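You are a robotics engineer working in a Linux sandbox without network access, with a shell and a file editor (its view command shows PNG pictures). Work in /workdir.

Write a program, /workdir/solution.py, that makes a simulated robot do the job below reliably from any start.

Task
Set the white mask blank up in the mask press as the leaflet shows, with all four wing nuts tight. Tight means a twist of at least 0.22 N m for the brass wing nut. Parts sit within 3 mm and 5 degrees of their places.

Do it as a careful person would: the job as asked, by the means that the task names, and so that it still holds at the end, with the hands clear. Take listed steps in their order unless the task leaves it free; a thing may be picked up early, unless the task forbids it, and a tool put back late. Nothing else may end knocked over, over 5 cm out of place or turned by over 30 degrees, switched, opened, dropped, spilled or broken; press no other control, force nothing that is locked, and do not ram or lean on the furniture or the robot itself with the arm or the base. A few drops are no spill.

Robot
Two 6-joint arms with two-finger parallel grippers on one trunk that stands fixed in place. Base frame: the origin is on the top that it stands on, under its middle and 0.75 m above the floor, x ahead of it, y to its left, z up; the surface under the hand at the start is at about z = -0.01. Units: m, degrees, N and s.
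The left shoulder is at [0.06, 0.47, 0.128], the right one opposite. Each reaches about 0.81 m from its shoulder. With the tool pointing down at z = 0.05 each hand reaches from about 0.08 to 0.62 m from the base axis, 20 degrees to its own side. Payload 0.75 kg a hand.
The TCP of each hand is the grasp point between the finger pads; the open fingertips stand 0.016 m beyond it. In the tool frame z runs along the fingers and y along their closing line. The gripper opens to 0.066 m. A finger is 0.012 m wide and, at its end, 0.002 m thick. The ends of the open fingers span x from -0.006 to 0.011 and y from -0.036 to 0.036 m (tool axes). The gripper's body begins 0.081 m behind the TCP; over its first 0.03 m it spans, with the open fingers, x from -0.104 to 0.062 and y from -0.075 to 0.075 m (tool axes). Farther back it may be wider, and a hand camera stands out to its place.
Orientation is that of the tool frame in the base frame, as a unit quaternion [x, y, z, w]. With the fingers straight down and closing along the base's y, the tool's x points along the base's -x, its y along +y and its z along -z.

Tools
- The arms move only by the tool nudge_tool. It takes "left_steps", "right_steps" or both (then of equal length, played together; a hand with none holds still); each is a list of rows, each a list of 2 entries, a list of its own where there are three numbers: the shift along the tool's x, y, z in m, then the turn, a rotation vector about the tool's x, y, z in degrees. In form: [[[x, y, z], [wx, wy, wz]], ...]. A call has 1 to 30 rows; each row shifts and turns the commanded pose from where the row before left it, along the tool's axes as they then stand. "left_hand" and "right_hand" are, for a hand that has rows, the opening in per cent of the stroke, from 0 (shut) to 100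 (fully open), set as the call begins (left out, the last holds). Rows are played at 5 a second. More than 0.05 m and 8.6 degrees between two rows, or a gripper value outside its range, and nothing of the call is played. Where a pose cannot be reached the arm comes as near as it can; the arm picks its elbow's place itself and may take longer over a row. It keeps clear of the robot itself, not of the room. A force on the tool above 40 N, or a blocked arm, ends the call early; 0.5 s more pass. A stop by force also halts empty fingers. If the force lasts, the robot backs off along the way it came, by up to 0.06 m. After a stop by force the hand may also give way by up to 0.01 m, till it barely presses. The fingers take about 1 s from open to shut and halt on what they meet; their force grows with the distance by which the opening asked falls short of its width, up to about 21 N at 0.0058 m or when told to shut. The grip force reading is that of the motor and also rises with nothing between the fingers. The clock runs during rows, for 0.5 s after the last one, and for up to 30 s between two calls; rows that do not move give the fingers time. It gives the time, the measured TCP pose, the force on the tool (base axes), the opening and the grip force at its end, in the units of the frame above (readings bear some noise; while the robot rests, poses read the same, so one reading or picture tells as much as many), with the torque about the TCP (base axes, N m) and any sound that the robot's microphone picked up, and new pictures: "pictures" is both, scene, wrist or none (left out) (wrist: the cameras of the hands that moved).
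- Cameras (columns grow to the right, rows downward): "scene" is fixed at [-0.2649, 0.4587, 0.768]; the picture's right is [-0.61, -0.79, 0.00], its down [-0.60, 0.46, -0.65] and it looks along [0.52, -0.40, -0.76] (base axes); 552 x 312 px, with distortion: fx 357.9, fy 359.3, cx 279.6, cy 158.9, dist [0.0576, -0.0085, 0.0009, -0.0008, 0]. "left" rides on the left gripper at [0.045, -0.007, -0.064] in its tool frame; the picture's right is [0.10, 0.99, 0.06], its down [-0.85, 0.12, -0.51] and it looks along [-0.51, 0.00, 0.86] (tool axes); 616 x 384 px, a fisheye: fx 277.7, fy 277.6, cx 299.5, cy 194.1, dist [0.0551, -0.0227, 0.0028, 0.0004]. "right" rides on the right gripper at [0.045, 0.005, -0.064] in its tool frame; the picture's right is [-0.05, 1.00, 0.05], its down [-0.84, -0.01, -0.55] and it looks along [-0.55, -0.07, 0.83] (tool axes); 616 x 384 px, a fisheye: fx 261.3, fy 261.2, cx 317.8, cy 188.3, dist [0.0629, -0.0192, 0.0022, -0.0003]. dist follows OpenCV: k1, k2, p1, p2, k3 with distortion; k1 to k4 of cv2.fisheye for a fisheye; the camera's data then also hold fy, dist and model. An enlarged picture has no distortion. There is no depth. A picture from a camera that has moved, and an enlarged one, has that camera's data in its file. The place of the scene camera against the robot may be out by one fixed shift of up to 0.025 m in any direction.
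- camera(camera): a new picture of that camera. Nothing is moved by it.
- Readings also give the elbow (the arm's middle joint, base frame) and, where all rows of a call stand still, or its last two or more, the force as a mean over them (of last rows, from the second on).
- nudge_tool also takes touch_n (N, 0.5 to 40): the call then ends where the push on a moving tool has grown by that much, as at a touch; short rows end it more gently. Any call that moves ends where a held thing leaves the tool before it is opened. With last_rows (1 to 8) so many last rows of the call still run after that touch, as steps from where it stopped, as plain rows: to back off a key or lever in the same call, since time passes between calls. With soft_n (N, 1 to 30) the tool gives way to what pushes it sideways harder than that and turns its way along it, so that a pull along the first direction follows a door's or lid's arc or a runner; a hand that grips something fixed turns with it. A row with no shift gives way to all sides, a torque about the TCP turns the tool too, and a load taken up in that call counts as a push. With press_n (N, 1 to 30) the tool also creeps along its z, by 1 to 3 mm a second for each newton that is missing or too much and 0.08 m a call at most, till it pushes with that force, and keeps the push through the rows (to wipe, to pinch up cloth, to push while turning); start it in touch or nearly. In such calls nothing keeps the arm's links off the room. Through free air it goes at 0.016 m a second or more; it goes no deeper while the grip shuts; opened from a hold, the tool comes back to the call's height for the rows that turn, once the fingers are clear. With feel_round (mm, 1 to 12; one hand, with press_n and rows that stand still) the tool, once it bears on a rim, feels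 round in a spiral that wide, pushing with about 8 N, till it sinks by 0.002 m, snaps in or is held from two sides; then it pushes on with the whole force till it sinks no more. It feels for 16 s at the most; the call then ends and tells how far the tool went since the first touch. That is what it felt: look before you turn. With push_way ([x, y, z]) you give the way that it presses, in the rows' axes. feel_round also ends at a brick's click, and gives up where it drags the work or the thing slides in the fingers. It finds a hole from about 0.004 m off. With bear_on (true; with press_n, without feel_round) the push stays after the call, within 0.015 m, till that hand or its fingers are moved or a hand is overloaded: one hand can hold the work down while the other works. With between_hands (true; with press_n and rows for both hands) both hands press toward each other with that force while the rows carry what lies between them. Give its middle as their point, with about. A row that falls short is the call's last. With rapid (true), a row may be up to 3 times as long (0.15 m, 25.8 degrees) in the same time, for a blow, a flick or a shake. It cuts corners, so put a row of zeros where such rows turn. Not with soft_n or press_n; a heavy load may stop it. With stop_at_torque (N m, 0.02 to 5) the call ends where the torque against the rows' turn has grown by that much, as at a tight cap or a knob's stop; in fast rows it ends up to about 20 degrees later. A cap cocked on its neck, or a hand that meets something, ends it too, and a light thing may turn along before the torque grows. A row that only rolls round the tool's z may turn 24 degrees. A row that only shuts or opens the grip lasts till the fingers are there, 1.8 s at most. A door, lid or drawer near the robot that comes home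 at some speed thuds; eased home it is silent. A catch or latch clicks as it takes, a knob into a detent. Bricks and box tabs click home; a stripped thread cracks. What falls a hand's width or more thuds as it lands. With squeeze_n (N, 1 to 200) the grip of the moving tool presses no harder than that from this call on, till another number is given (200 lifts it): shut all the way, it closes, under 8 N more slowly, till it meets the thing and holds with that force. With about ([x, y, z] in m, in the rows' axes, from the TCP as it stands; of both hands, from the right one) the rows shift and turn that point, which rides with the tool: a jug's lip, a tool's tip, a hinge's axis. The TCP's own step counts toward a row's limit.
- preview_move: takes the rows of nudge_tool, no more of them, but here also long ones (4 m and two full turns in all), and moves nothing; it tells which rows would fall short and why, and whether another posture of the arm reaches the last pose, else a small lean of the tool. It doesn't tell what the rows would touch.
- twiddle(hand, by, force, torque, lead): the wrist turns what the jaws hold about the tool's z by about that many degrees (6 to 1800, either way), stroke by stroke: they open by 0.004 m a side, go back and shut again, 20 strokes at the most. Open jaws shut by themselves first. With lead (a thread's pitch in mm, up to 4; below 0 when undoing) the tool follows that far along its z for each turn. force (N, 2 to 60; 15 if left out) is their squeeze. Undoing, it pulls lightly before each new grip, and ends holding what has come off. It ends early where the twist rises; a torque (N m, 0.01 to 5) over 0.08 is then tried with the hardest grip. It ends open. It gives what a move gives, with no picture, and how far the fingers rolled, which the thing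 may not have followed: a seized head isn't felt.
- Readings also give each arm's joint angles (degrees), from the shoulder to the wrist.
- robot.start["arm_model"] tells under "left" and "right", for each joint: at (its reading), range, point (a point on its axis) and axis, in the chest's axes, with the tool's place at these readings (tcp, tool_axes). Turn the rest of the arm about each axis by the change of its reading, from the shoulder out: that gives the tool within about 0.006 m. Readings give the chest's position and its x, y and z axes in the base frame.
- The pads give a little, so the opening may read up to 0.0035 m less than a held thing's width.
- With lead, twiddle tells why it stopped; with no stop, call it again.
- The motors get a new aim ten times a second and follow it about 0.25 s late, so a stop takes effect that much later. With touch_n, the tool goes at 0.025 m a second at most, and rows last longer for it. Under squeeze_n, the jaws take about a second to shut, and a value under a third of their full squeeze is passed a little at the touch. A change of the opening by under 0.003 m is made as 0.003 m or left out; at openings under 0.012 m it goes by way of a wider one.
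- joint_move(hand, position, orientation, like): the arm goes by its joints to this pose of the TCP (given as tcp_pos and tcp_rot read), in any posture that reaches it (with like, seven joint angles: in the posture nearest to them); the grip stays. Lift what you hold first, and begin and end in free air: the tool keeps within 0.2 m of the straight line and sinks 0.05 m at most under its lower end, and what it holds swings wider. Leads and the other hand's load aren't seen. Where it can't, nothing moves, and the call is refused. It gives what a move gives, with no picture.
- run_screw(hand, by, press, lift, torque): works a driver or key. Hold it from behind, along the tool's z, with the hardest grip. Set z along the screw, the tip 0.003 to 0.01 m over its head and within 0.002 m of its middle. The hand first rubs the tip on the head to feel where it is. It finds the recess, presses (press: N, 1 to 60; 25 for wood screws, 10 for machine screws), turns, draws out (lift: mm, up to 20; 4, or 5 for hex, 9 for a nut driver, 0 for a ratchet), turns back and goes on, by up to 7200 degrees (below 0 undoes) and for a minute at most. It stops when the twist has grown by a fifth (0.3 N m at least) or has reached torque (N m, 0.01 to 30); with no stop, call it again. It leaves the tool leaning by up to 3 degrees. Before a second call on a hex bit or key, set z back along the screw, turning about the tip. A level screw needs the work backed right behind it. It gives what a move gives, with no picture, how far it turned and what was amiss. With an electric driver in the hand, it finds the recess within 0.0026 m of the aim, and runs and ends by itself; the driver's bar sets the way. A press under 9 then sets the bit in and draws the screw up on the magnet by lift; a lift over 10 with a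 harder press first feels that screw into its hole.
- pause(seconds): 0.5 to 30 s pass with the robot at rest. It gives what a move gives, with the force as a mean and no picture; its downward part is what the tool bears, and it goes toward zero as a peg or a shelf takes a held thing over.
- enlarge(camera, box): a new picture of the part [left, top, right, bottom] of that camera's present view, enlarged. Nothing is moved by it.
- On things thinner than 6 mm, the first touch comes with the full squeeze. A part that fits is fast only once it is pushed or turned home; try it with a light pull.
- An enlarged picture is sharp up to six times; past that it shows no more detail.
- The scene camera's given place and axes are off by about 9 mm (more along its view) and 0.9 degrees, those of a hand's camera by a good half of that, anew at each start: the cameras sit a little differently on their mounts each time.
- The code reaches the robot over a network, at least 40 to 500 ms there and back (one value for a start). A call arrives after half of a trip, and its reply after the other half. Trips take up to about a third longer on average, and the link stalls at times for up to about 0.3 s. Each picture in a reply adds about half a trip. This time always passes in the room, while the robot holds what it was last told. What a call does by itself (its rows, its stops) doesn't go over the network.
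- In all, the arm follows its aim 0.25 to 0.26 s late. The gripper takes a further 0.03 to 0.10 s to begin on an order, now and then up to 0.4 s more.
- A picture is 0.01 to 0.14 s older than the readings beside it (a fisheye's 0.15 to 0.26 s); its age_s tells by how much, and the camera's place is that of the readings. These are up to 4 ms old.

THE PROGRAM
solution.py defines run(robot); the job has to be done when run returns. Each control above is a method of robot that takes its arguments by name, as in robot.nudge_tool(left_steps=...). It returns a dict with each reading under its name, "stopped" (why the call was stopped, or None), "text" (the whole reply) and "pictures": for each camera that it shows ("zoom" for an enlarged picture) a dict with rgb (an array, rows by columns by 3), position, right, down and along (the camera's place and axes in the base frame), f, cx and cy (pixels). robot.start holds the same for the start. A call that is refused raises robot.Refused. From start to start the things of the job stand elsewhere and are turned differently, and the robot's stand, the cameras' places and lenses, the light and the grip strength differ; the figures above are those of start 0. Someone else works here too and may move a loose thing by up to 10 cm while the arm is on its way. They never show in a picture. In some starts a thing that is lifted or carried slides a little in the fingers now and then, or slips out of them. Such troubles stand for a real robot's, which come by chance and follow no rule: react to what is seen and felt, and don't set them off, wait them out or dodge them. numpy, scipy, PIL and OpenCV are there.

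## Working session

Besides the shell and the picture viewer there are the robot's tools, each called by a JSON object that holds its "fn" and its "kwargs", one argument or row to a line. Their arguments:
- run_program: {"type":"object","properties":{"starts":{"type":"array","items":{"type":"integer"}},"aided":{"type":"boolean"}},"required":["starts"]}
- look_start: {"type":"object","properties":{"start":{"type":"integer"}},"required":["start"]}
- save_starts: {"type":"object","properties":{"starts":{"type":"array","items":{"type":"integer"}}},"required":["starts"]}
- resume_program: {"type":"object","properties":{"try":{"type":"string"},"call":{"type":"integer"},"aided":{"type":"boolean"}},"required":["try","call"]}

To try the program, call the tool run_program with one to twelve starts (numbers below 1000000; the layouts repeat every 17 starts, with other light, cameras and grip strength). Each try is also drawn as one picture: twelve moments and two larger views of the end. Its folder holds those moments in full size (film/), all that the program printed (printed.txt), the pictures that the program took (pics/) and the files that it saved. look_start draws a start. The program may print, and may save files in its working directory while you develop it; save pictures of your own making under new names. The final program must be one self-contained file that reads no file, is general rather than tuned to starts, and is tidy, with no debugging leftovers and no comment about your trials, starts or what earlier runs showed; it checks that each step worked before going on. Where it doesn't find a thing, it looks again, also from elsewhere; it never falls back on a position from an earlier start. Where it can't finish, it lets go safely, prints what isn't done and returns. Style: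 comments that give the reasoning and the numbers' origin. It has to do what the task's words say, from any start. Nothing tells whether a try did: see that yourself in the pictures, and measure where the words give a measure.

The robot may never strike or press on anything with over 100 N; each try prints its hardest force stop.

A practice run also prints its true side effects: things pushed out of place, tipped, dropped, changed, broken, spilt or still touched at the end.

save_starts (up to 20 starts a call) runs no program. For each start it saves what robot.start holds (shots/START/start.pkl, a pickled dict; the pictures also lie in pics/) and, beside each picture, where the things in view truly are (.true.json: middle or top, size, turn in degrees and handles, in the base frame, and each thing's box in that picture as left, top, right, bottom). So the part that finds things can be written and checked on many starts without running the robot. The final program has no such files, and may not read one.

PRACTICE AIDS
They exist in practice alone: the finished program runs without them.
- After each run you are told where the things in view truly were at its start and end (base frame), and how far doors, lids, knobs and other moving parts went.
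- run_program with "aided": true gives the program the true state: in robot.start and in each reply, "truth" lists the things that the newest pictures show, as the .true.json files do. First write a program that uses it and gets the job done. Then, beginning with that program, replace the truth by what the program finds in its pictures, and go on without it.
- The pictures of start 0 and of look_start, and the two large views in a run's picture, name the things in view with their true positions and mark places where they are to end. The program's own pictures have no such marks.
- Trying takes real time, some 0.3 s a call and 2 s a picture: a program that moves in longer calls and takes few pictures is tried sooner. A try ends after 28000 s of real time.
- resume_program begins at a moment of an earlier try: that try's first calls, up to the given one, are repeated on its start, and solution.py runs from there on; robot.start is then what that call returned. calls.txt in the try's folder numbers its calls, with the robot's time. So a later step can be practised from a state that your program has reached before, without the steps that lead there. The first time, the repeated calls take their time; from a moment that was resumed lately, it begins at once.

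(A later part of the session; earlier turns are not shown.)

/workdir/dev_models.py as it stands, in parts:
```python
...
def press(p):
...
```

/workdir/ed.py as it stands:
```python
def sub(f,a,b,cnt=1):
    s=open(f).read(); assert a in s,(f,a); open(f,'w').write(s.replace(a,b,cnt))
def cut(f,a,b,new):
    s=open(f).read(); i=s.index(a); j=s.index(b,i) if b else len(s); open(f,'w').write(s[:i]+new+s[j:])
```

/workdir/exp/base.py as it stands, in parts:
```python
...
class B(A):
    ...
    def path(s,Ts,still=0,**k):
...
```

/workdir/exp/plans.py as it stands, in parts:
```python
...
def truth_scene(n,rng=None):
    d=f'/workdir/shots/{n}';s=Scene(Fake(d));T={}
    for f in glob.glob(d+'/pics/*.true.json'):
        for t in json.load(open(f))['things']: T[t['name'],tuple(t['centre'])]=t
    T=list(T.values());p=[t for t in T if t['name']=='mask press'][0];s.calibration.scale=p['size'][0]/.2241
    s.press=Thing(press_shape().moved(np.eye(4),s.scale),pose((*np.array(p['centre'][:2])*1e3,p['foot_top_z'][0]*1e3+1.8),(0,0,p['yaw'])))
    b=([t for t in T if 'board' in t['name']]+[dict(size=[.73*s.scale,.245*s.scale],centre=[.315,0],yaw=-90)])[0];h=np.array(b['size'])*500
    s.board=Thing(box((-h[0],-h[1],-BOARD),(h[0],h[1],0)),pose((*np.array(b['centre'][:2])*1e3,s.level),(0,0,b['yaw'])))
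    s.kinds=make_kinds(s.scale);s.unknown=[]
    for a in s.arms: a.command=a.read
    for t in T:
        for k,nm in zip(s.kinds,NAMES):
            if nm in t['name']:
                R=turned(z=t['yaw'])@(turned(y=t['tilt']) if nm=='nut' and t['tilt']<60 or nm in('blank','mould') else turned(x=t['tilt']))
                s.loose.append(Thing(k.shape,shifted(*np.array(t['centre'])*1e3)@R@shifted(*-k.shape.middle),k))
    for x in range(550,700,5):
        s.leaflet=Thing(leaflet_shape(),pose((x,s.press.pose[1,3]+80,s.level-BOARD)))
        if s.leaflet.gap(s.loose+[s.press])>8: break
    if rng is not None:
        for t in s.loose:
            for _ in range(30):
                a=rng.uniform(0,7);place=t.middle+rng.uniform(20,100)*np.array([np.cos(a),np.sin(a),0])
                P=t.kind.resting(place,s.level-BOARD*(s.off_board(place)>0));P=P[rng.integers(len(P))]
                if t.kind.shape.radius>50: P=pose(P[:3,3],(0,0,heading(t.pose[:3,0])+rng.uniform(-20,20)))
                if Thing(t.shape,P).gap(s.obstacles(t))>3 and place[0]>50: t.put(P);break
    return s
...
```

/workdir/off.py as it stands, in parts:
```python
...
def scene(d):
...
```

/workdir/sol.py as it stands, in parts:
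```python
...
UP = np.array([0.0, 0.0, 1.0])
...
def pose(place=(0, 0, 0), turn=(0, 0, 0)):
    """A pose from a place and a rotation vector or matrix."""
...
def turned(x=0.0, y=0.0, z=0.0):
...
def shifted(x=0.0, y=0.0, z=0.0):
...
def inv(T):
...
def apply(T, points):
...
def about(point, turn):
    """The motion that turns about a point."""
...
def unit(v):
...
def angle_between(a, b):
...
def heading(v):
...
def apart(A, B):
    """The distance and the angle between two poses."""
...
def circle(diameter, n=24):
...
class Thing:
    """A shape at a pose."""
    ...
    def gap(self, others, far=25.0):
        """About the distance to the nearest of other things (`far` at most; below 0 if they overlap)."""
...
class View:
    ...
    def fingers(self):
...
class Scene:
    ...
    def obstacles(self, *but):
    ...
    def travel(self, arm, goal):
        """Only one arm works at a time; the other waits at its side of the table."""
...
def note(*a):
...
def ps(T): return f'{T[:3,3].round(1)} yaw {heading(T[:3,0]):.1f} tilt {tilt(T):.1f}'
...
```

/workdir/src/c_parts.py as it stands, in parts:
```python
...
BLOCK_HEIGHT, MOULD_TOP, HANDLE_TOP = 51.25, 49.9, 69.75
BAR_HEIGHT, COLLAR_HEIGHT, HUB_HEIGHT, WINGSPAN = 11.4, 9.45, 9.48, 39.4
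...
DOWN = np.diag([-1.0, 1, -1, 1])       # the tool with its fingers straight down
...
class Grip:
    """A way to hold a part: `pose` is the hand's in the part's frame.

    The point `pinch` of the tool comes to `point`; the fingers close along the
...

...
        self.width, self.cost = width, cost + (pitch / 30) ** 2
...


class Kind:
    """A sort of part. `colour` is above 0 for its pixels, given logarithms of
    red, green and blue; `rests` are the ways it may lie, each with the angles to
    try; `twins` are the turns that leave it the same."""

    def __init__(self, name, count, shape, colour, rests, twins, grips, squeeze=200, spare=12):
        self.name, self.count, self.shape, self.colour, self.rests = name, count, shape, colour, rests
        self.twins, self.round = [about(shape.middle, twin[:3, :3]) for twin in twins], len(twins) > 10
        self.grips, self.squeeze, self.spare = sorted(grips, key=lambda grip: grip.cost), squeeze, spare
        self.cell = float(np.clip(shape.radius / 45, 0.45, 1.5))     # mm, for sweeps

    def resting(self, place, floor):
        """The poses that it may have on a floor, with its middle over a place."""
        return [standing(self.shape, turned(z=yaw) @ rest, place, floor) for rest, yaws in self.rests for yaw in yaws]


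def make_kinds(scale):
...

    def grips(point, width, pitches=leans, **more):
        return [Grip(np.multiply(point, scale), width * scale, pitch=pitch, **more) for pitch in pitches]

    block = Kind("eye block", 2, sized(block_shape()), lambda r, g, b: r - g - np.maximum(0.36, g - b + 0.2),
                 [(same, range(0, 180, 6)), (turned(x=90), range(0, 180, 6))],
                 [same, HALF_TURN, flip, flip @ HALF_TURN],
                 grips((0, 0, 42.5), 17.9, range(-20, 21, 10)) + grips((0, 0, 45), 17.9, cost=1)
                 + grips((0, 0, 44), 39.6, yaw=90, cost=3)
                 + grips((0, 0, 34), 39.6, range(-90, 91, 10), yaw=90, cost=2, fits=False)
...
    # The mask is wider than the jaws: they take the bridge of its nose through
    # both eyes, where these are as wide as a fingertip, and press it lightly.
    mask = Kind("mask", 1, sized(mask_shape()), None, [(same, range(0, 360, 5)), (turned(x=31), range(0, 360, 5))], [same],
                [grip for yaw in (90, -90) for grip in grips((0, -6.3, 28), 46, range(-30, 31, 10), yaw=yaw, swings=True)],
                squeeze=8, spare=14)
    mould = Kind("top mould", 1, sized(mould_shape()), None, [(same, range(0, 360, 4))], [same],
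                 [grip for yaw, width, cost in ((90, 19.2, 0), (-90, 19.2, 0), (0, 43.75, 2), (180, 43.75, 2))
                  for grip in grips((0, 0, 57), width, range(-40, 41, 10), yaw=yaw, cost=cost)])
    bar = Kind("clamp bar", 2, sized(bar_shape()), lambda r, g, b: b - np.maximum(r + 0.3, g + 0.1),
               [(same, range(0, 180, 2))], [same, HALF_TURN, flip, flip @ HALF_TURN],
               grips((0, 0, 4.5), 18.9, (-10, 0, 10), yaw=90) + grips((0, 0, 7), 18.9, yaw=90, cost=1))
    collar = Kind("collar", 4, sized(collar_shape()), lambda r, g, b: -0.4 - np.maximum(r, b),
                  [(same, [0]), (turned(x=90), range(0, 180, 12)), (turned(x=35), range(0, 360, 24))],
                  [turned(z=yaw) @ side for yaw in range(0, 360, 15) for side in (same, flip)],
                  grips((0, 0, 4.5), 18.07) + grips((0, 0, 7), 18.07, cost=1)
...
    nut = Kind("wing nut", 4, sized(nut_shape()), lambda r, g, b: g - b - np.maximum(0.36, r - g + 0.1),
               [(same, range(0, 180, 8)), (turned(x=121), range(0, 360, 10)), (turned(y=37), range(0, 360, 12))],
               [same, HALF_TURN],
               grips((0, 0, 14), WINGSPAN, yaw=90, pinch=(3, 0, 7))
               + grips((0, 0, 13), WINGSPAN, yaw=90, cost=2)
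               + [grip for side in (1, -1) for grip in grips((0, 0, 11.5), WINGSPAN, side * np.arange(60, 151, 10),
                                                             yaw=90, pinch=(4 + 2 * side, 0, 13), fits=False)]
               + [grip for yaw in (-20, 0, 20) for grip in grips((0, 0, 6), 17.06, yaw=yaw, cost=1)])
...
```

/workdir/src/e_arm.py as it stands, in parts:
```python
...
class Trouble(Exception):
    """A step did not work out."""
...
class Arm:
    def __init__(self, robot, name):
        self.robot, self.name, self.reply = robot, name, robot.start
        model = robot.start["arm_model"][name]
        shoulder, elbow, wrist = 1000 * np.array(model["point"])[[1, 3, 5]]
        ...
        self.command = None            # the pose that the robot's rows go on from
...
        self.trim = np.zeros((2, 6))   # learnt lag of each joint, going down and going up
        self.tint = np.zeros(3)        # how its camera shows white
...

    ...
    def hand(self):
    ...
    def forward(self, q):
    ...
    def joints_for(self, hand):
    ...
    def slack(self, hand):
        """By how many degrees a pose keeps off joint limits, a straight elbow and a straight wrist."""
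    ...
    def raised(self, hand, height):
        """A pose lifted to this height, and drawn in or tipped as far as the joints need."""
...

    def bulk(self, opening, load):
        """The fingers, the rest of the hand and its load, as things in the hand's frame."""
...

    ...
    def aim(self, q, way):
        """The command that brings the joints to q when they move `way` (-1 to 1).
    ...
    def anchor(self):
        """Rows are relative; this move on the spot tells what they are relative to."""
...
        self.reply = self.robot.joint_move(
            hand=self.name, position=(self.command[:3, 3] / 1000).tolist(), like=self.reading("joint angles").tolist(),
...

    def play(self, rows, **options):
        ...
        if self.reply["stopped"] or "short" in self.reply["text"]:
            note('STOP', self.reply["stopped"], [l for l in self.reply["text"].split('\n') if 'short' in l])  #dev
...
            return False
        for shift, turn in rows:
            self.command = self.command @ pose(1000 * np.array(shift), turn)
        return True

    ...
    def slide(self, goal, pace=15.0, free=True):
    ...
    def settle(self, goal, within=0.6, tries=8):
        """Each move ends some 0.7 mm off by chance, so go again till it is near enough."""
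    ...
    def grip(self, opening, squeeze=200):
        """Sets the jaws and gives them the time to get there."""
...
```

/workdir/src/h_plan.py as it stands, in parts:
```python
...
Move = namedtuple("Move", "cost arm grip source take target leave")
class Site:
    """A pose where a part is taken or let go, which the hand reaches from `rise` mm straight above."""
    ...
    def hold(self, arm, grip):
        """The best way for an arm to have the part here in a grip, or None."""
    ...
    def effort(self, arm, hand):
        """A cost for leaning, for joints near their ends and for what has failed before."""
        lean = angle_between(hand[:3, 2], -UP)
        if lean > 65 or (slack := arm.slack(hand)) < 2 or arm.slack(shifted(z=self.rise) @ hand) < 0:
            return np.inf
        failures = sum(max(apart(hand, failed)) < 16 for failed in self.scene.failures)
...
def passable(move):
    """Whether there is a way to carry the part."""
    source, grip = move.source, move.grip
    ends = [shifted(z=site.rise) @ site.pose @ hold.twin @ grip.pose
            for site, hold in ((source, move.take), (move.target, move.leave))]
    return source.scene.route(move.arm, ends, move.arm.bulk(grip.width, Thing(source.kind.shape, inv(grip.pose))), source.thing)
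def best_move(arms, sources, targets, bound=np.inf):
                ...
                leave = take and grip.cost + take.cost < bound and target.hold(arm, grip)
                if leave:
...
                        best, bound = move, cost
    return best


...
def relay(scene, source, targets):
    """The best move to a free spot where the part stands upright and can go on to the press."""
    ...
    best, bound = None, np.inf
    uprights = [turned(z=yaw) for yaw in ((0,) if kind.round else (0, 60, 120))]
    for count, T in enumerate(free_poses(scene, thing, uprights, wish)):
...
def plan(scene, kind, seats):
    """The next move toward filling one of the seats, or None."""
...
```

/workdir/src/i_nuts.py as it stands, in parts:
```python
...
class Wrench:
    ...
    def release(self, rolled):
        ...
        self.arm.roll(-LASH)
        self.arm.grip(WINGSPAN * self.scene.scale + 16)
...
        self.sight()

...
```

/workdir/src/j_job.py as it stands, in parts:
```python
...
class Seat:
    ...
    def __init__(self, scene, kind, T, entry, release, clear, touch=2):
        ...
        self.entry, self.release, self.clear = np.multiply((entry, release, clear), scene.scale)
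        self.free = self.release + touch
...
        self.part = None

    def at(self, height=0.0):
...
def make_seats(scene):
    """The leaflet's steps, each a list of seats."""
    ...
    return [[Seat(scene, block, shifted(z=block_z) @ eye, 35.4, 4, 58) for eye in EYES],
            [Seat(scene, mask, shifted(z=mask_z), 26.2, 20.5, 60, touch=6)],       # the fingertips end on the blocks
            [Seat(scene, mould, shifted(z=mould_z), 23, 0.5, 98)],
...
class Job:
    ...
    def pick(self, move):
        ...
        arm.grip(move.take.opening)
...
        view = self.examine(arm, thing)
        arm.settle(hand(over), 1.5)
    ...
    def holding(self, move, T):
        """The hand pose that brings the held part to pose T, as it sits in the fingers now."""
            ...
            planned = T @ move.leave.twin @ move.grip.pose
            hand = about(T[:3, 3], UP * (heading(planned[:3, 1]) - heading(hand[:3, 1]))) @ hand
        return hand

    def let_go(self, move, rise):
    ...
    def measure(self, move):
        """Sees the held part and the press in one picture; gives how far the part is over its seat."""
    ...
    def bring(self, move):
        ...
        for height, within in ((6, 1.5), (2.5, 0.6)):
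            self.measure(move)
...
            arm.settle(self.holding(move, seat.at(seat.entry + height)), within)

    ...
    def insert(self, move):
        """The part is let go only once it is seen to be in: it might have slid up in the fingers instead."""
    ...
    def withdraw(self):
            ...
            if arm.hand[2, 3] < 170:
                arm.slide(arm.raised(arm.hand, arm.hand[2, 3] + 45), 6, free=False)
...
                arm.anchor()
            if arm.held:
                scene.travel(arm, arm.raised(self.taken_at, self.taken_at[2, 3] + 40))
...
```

```bash
cd /workdir && grep -c "settled\|adrift" src/*.py | grep -v ":0"; cat > tmp/e1.py <<'EOF'
import sys; sys.path.insert(0,'/workdir')
from ed import *
c='src/c_parts.py'
cut(c,"    The point `pinch` of the tool comes","class Kind:",'''    The point `pinch` of the tool comes to `point`; the fingers close along the
    part's y turned by `yaw` (if `endwise`, along its z), and lean about that
    line by `pitch`. A part that `swings` may turn square to the fingers."""

    def __init__(self, point, width, yaw=0, pitch=0, cost=0, fits=True, pinch=(4, 0, 13), endwise=False, swings=False):
        self.pose = pose(point, (90 * endwise, 0, yaw)) @ DOWN @ turned(y=pitch) @ inv(shifted(*pinch))
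        self.width, self.cost = width, cost + (pitch / 30) ** 2
        self.fits = fits and not endwise               # whether the part may be put on the press like this
        self.settled = Grip(point, width, yaw) if swings else self


''')
sub(c,"""                 + grips((0, 0, 44), 39.6, yaw=90, cost=3) + grips((0, 0, 34), 39.6, range(-90, 91, 10), yaw=90, cost=2, fits=False))
""","""                 + grips((0, 0, 44), 39.6, yaw=90, cost=3)
                 + grips((0, 0, 34), 39.6, range(-90, 91, 10), yaw=90, cost=2, fits=False)
                 + grips((0, 0, BLOCK_HEIGHT / 2), BLOCK_HEIGHT, range(-40, 41, 20), cost=20, endwise=True))
""")
sub(c,"range(-30, 31, 10), yaw=yaw)],","range(-30, 31, 10), yaw=yaw, swings=True)],")
sub(c,"grips((0, 0, 7), 18.07, cost=1))","grips((0, 0, 7), 18.07, cost=1)\n                  + grips((0, -2, COLLAR_HEIGHT / 2), COLLAR_HEIGHT, [0], cost=20, endwise=True))")
h='src/h_plan.py'
cut(h,"                if leave and (cost :=","    return best\n",'''                if leave:
                    cost = grip.cost + take.cost + leave.cost + (0 if target.hold(arm, grip.settled) else 15)
                    if cost < bound and passable(move := Move(cost, arm, grip, source, take, target, leave)):
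                        best, bound = move, cost
''')
j='src/j_job.py'
sub(j,"""        self.guided = 0.6 * self.release + 0.4 * self.entry       # from here down it cannot but slide home
        self.free = self.release + touch
""","""        self.free = self.release + touch
        self.guided = max(0.6 * self.release + 0.4 * self.entry, self.free - 2)     # from here it cannot but slide home
""")
sub(j,"""        scene.travel(arm, arm.raised(hand(), hand()[2, 3] + over + 25 + 0.9 * kind.shape.radius))
""","""        # With the camera on the underside of a leaning hand, the part is out of view from high up.
        high = min(over + 25 + 0.9 * kind.shape.radius, max(over + 8, 28 / max(-hand()[2, 0], 0.01)))
        scene.travel(arm, arm.raised(hand(), hand(high)[2, 3]))
""")
sub(j,"""            self.measure(move)
            arm.settle(""","""            self.measure(move)
            if Thing(arm.palm, self.holding(move, seat.at(seat.free))).gap(self.scene.obstacles()) < -2:
                raise Trouble(f"the {seat.kind.name} has swung so far that the hand would meet something")
            arm.settle(""")
e='src/e_arm.py'
sub(e,"        self.trim = np.zeros((2, 6)) ","        self.adrift = True             # whether a stop has made that pose uncertain\n        self.trim = np.zeros((2, 6)) ")
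sub(e,"        self.command = self.forward(self.aim(self.joints, 0))\n        self.reply = self.robot.joint_move(","        self.command, self.adrift = self.forward(self.aim(self.joints, 0)), False\n        self.reply = self.robot.joint_move(")
cut(e,"            print('   !! stop'","            return False\n","""            note('STOP', self.reply["stopped"], [l for l in self.reply["text"].split('\\n') if 'short' in l])  #dev
            self.command, self.adrift = self.forward(self.aim(self.joints, 0)), True
""")
n='src/i_nuts.py'
sub(n,"""        if not free:
            arm.anchor()
""","")
sub(n,"""        self.arm.grip(WINGSPAN * self.scene.scale + 16)
""","""        self.arm.grip(WINGSPAN * self.scene.scale + 16)
        if self.arm.adrift:
            self.arm.anchor()
""")
sub(j,"""                arm.slide(arm.raised(arm.hand, arm.hand[2, 3] + 45), 6, free=False)
                arm.anchor()
""","""                arm.slide(arm.raised(arm.hand, arm.hand[2, 3] + 45), 6, free=False)
            if arm.adrift:
                arm.anchor()
""")
EOF
python3 tmp/e1.py && python3 build.py && (./py exp/plans.py 0 0 1 2 3 4 5 6 7 > tmp/p1.txt 2>&1 & ./py exp/plans.py 0 8 9 10 11 12 13 14 15 16 > tmp/p2.txt 2>&1; wait; cat tmp/p1.txt tmp/p2.txt); ls runs/029_start34/cp* | tail -12 | tr '\n' ' '
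```

```text
2066 lines
0 10s/6 pv50 l1 l2 | l2 | r1 | r1 r2 | l1 l2 l3 l11 | l1 l1 l6 r7 |
1 10s/2 pv46 r1 l2 | l14 | r1 | r1 r2 | l1 l1 l4 l6 | l1 l3 r3 r7 |
2 6s/1 pv45 l1 l1 | l1 | r2 | r1 r7 | l1 l1 l2 l4 | l1 l1 l2 >r16 r2 |
3 3s/1 pv9 l1 l2 | l2 | r1 | r1 r1 | l1 l1 l2 l3 | l1 l1 l1 |
4 5s/1 pv55 l1 l3 | l3 | r1 | r1 r2 | l1 l2 l3 l5 | l1 l1 l4 l10 |
5 7s/1 pv61 l1 l2 | l1 | r2 | r1 >r3 l1 | l1 l1 r1 l3 | l1 r2 l2 l3 |
6 54s/23 pv1735 l1 >r11 >r9 r1 | l12 | r1 | r1 r2 | l1 l2 l4 r8 | l1 l2 l6 >r13 r8 |
7 6s/1 pv142 l1 l1 | l2 | r1 | r1 >r3 l1 | l1 l2 l2 l4 | l1 l1 l2 r8 |
8 5s/1 pv0 l1 l1 | l2 | r3 | r4 r4 | l1 l1 l1 l2 | l1 l1 r2 l3 |
9 4s/1 pv57 l1 l2 | l1 | r1 | r1 r3 | l1 l1 l2 l5 | l1 l1 r2 l6 |
10 5s/2 pv88 l1 >l10 r2 | l2 | r1 | r1 r2 | l1 l1 l3 l4 | l1 l1 r2 l8 |
11 11s/2 pv228 l2 >l17 l3 | >l3 r1 | r1 | r1 r2 | l1 l2 r4 l7 | l1 r1 l2 >l9 r1 |
12 4s/1 pv53 l1 l2 | l2 | r1 | r1 r7 | l1 l1 l2 l10 | l1 l1 l3 r5 |
13 9s/2 pv173 l1 r2 | l15 | r1 | r1 r2 | l1 l1 l4 r5 | l1 l2 r2 l7 |
14 9s/2 pv139 l1 >l10 r2 | l2 | r1 | r1 r2 | l1 l1 l3 l5 | l1 r1 l1 l7 |
15 9s/2 pv149 l1 l1 | l1 | r5 | r2 >r3 l1 | l1 r1 l2 l7 | l1 l2 l2 l6 |
16 4s/1 pv96 l1 l2 | l2 | r1 | r1 r2 | l1 l2 l4 l5 | l1 l1 l4 r6 |
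runs/029_start34/cp103.pkl runs/029_start34/cp142.pkl runs/029_start34/cp262.pkl runs/029_start34/cp306.pkl runs/029_start34/cp339.pkl runs/029_start34/cp378.pkl runs/029_start34/cp419.pkl runs/029_start34/cp457.pkl runs/029_start34/cp500.pkl runs/029_start34/cp541.pkl runs/029_start34/cp584.pkl 
```

```bash
cd /workdir && cat > tmp/r8.py <<'EOF'
import sys;sys.path.insert(0,'exp')
from plans import *
SAVE[0]=None
for n in (1,13,6,11):
    s=truth_scene(n);k=s.kinds[1];x=make_seats(s)[1][0];a=s.arms[0];t=[t for t in s.loose if t.kind is k][0]
    s.loose=[u for u in s.loose if u.kind is not s.kinds[0]]
    src=Site(s,k,t.pose,thing=t);tg=Site(s,k,x.at(x.free),x.clear-x.free,seat=x);print(n,ps(s.press.pose),ps(t.pose),s.leaflet.pose[:2,3])
    for g in k.grips[:6]:
        H=tg.pose@g.pose;p=Thing(a.palm,H)
        print('  ',round(g.cost,1),'slack',round(a.slack(H)),round(a.slack(shifted(z=tg.rise)@H)),'q6',a.joints_for(H)[5].round(),'src',src.hold(a,g) and round(src.hold(a,g).cost,1),'tg',tg.hold(a,g) and round(tg.hold(a,g).cost,1),'press',round(p.gap([s.press])),'leaf',round(p.gap([s.leaflet])))
EOF
./py tmp/r8.py
```

```text
1 [265.  -75.    9.8] yaw -88.0 tilt 0.0 [426.  286.   -1.1] yaw -83.0 tilt 0.0 [590.   5.]
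   0.0 slack -12 -12 q6 72.0 src 0.5 tg None press 25 leaf 25
   0.0 slack -6 -12 q6 -108.0 src 0.8 tg None press 25 leaf 25
   0.1 slack 8 -12 q6 74.0 src 0.7 tg None press 25 leaf 25
   0.1 slack -12 -12 q6 71.0 src 0.6 tg None press 25 leaf 25
   0.1 slack -12 -12 q6 -108.0 src 1.1 tg None press 25 leaf 25
   0.1 slack 10 -8 q6 -105.0 src 0.7 tg None press 25 leaf 25
13 [273.  -75.    8.8] yaw -89.0 tilt 0.0 [357.  176.    7.6] yaw 70.0 tilt 0.0 [550.   5.]
   0.0 slack -12 -12 q6 70.0 src 1.3 tg None press 25 leaf 25
   0.0 slack -12 -12 q6 -109.0 src 0.5 tg None press 25 leaf 25
   0.1 slack 7 -12 q6 72.0 src 1.6 tg None press 25 leaf 25
   0.1 slack -12 -12 q6 70.0 src 1.0 tg None press 25 leaf 25
   0.1 slack -12 -12 q6 -110.0 src 0.7 tg None press 25 leaf 25
   0.1 slack 10 -7 q6 -107.0 src 2.1 tg None press 25 leaf 25
6 [292.  -64.    9.8] yaw -93.0 tilt 0.0 [354.  194.    8.1] yaw 88.0 tilt 0.0 [555.  16.]
   0.0 slack -12 -12 q6 64.0 src 0.7 tg None press 25 leaf 25
   0.0 slack -2 -12 q6 -116.0 src 0.5 tg None press 25 leaf 25
   0.1 slack 13 0 q6 67.0 src 0.9 tg None press 25 leaf 25
   0.1 slack -12 -12 q6 64.0 src 0.7 tg None press 25 leaf 25
   0.1 slack -12 -12 q6 -116.0 src 0.7 tg None press 25 leaf 25
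   0.1 slack 16 5 q6 -112.0 src 0.6 tg 1.4 press 25 leaf 25
11 [314.  -73.    5.8] yaw -86.0 tilt 0.0 [387.  169.    4.4] yaw 83.0 tilt 0.0 [550.   7.]
   0.0 slack -12 -12 q6 69.0 src 0.8 tg None press 25 leaf 25
   0.0 slack -12 -12 q6 -110.0 src 2.1 tg None press 25 leaf 25
   0.1 slack -12 -12 q6 70.0 src 1.0 tg None press 25 leaf 25
   0.1 slack -12 -12 q6 69.0 src 0.7 tg None press 25 leaf 25
   0.1 slack -12 -12 q6 -111.0 src 0.6 tg None press 25 leaf 25
   0.1 slack -12 -12 q6 -109.0 src None tg None press 25 leaf 25
```

```bash
cd /workdir && cat > tmp/r8.py <<'EOF'
import sys;sys.path.insert(0,'exp')
from plans import *
SAVE[0]=None
ims=[]
for n in (1,13,6,11):
    s=truth_scene(n);k=s.kinds[1];x=make_seats(s)[1][0];a=s.arms[0];t=[t for t in s.loose if t.kind is k][0]
    s.loose=[u for u in s.loose if u.kind is not s.kinds[0]]
    src=Site(s,k,t.pose,thing=t);tg=Site(s,k,x.at(x.free),x.clear-x.free,seat=x)
    m=relay(s,src,[tg]);print(n,m and (round(m.cost,1),ps(m.target.pose),round(m.grip.cost,1)))
    im=np.full((380,640,3),255,np.uint8)
    def draw(T,c):
        for so in T.shape.solids:
            p=apply(T.pose,so);cv2.polylines(im,[cv2.convexHull(np.c_[320-p[:,1]*.6,350-p[:,0]*.6].astype(np.int32))],True,c)
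    for o in s.obstacles()+[s.board]: draw(o,(0,0,0))
    if m: draw(Thing(k.shape,m.target.pose),(0,0,255))
    for b in s.arms:
        for r in (585,680): cv2.circle(im,(int(320-b.shoulder[1]*.6),int(350-b.shoulder[0]*.6)),int(r*.6),(255,150,0))
    ims.append(im)
cv2.imwrite('tmp/m.png',np.vstack([np.hstack(ims[:2]),np.hstack(ims[2:])]))
EOF
./py tmp/r8.py
```

```text
1 (np.float64(18.6), '[385. 375.   0.] yaw 0.0 tilt 0.0', 0.0)
13 (np.float64(18.6), '[385. 375.  -1.] yaw 0.0 tilt 0.0', 0.0)
6 (np.float64(18.1), '[435. 375.   0.] yaw 120.0 tilt 0.0', 0.0)
11 (np.float64(3.0), '[ 110. -100.   -4.] yaw 60.0 tilt 0.0', 0.1)
```

View /workdir/tmp/m.png

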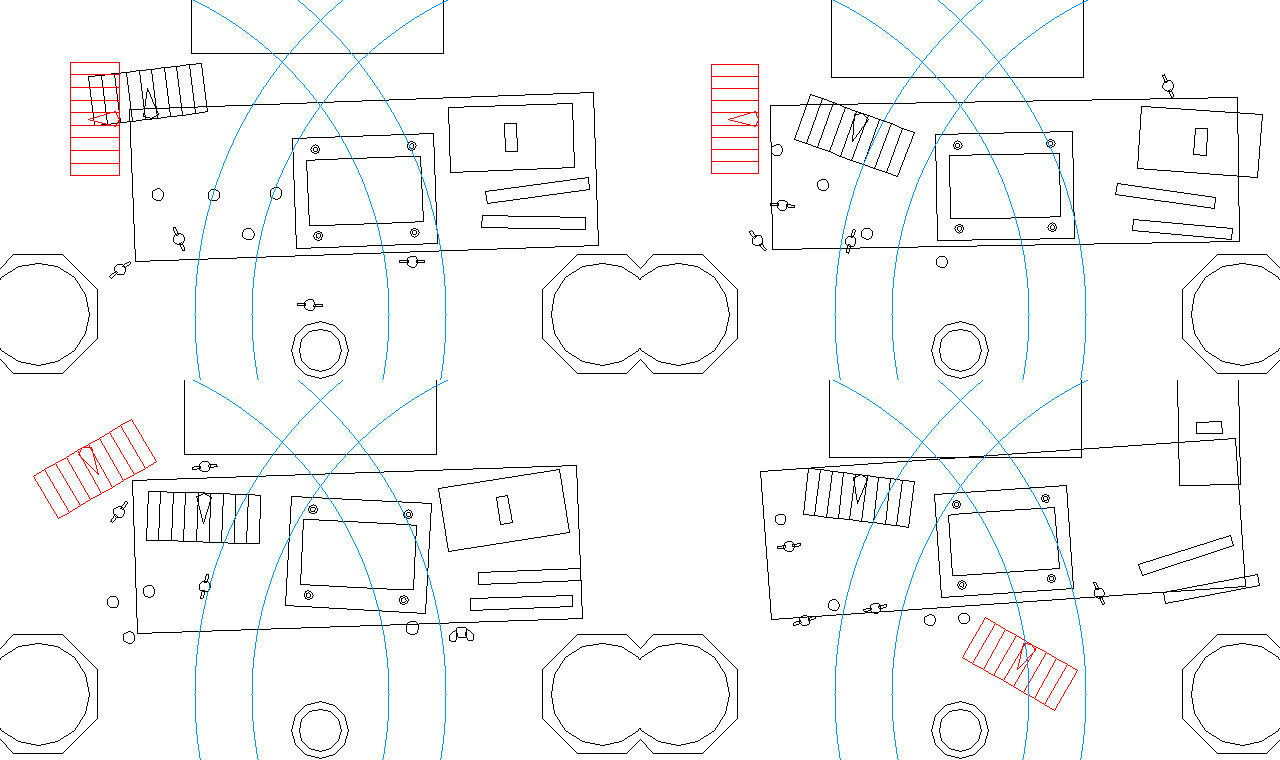

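```bash
cd /workdir && cat > tmp/e1.py <<'EOF'
import sys; sys.path.insert(0,'/workdir')
from ed import *
c='src/c_parts.py'
sub(c,"cost + (pitch / 30) ** 2","cost + (pitch / (12 if swings else 30)) ** 2")
sub(c,'''    try; `twins` are the turns that leave it the same."""''','''    try; `twins` are the turns that leave it the same. The jaws open `spare` mm
    wider than it is; it still goes home if it is tipped by `give` degrees."""''')
sub(c,"squeeze=200, spare=12):","squeeze=200, spare=12, give=0):")
sub(c,"""        self.grips, self.squeeze, self.spare = sorted(grips, key=lambda grip: grip.cost), squeeze, spare
""","""        self.grips = sorted(grips, key=lambda grip: grip.cost)
        self.squeeze, self.spare, self.give = squeeze, spare, give
""")
sub(c,"squeeze=8, spare=14)","squeeze=8, spare=14, give=5)")
e='src/e_arm.py'
sub(e,"    def bulk(self",'''    def stretched(self, hand, most):
        """A pose tipped about the fingertips, by `most` degrees at most, till it is within reach."""
        tips = apply(hand, (4, 0, 15))
        across = unit(np.cross(tips - self.shoulder, UP))
        poses = (about(tips, angle * across) @ hand for angle in range(most + 1))
        return next((T for T in poses if most and self.slack(T) > 3), hand)

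    def bulk(self''')
h='src/h_plan.py'
sub(h,"""        lean = angle_between(hand[:3, 2], -UP)
        if lean > 65 or (slack := arm.slack(hand)) < 2 or arm.slack(shifted(z=self.rise) @ hand) < 0:
""","""        lean, above = angle_between(hand[:3, 2], -UP), shifted(z=self.rise) @ hand
        if self.seat and self.kind.give:
            hand, above = arm.stretched(hand, self.kind.give), arm.stretched(above, 2 * self.kind.give)
        if lean > 65 or (slack := arm.slack(hand)) < 2 or arm.slack(above) < 0:
""")
sub(h,"""    ends = [shifted(z=site.rise) @ site.pose @ hold.twin @ grip.pose
""","""    ends = [move.arm.stretched(shifted(z=site.rise) @ site.pose @ hold.twin @ grip.pose, 2 * site.kind.give)
""")
sub(h,"else (0, 60, 120))]","else (0, 90, 45, 135))]")
j='src/j_job.py'
sub(j,"""heading(hand[:3, 1]))) @ hand
        return hand
""","""heading(hand[:3, 1]))) @ hand
        return move.arm.stretched(hand, 3 * held.kind.give)
""")
sub(j,"touch=6)","touch=8)")
EOF
python3 tmp/e1.py && python3 build.py && cat > tmp/r8.py <<'EOF'
import sys;sys.path.insert(0,'exp')
from plans import *
SAVE[0]=None
for n in range(17):
    s=truth_scene(n);k=s.kinds[1];x=make_seats(s)[1][0];a=s.arms[0]
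    s.loose=[u for u in s.loose if u.kind is not s.kinds[0]]
    m=plan(s,k,[x]);H=m.target.pose@m.grip.pose;S=m.target.pose@m.grip.settled.pose
    print(n,round(m.cost,1),'seat' if m.target.seat else ps(m.target.pose),'lean',round(angle_between(m.grip.pose[:3,2],-UP)),'tip',round(apart(H,a.stretched(H,15))[1]),round(apart(S,a.stretched(S,15))[1]),end=' | ')
EOF
./py tmp/r8.py
```

```text
2077 lines
0 1.4 seat lean 0 tip 0 0 | 1 3.0 seat lean 0 tip 3 3 | 2 1.2 seat lean 0 tip 0 0 | 3 1.6 seat lean 0 tip 0 0 | 4 2.5 seat lean 10 tip 0 0 | 5 1.3 seat lean 0 tip 0 0 | 6 2.7 seat lean 10 tip 0 1 | 7 1.3 seat lean 0 tip 0 0 | 8 2.1 seat lean 10 tip 0 0 | 9 1.2 seat lean 0 tip 0 0 | 10 1.5 seat lean 0 tip 0 0 | 11 3.3 [110. 100.  -4.] yaw 90.0 tilt 0.0 lean 0 tip 0 0 | 12 1.5 seat lean 0 tip 0 0 | 13 4.0 seat lean 0 tip 2 2 | 14 1.5 seat lean 0 tip 0 0 | 15 1.0 seat lean 0 tip 0 0 | 16 2.0 seat lean 0 tip 0 0 | 
```

```bash
cd /workdir && ls && wc -l src/*.py && python3 build.py && wc -l solution.py && cat sum.sh && cat build.py
```

```text
build.py
dev.py
dev_models.py
ed.py
exp
mont.py
off.py
pics
plot.py
py
runs
shots
sol.py
solution.py
src
start0
sum.sh
tmp
   101 src/a_geometry.py
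   174 src/b_shapes.py
   191 src/c_parts.py
   212 src/d_vision.py
   263 src/e_arm.py
    61 src/f_calibration.py
   385 src/g_scene.py
   168 src/h_plan.py
   119 src/i_nuts.py
   299 src/j_job.py
  1973 total
2077 lines
2077 solution.py
#!/bin/bash
for d in runs/$1*; do echo "== $d"; python3 - $d <<'PY'
import sys,re
out=[];nut=[]
for l in open(sys.argv[1]+'/log.txt'):
    w=l.split()
    if 'PLAN' in l: out.append(('' if ' seat ' in l else '>')+re.search(r'(\w+) (left|right)',l).group(1)+re.search(r' (l|r)\w+ (\d+)',l).expand(r'-\1\2'))
    elif 'SEATED' in l: out.append('('+w[-1][1:]+')')
    elif 'NUT pull' in l: nut.append(w[w.index('w')-1].split(':')[-1]+f'/{float(w[-2]):.0f}/{w[-1]}')
    elif re.search('TROUBLE|SOUND|END|Error',l): out.append('\n  '+' '.join(w[:14])+'\n')
print(*out,'pulls',*nut)
PY
done
"""build.py [final] [extra files]: joins src/*.py into solution.py"""
import sys,glob,re
final='final' in sys.argv
text='\n\n'.join(open(f).read() for f in sorted(glob.glob('/workdir/src/*.py')))
if final: text=''.join(l for l in text.splitlines(True) if not l.rstrip().endswith('#dev'))
else: text+='\n\n'+'\n\n'.join(open(f).read() for f in ['/workdir/dev.py']+[a for a in sys.argv[1:] if a.endswith('.py')])
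compile(text,'solution.py','exec')
open('/workdir/solution.py','w').write(text)
if not final: open('/workdir/sol.py','w').write(text)
print(len(text.splitlines()),'lines')
```

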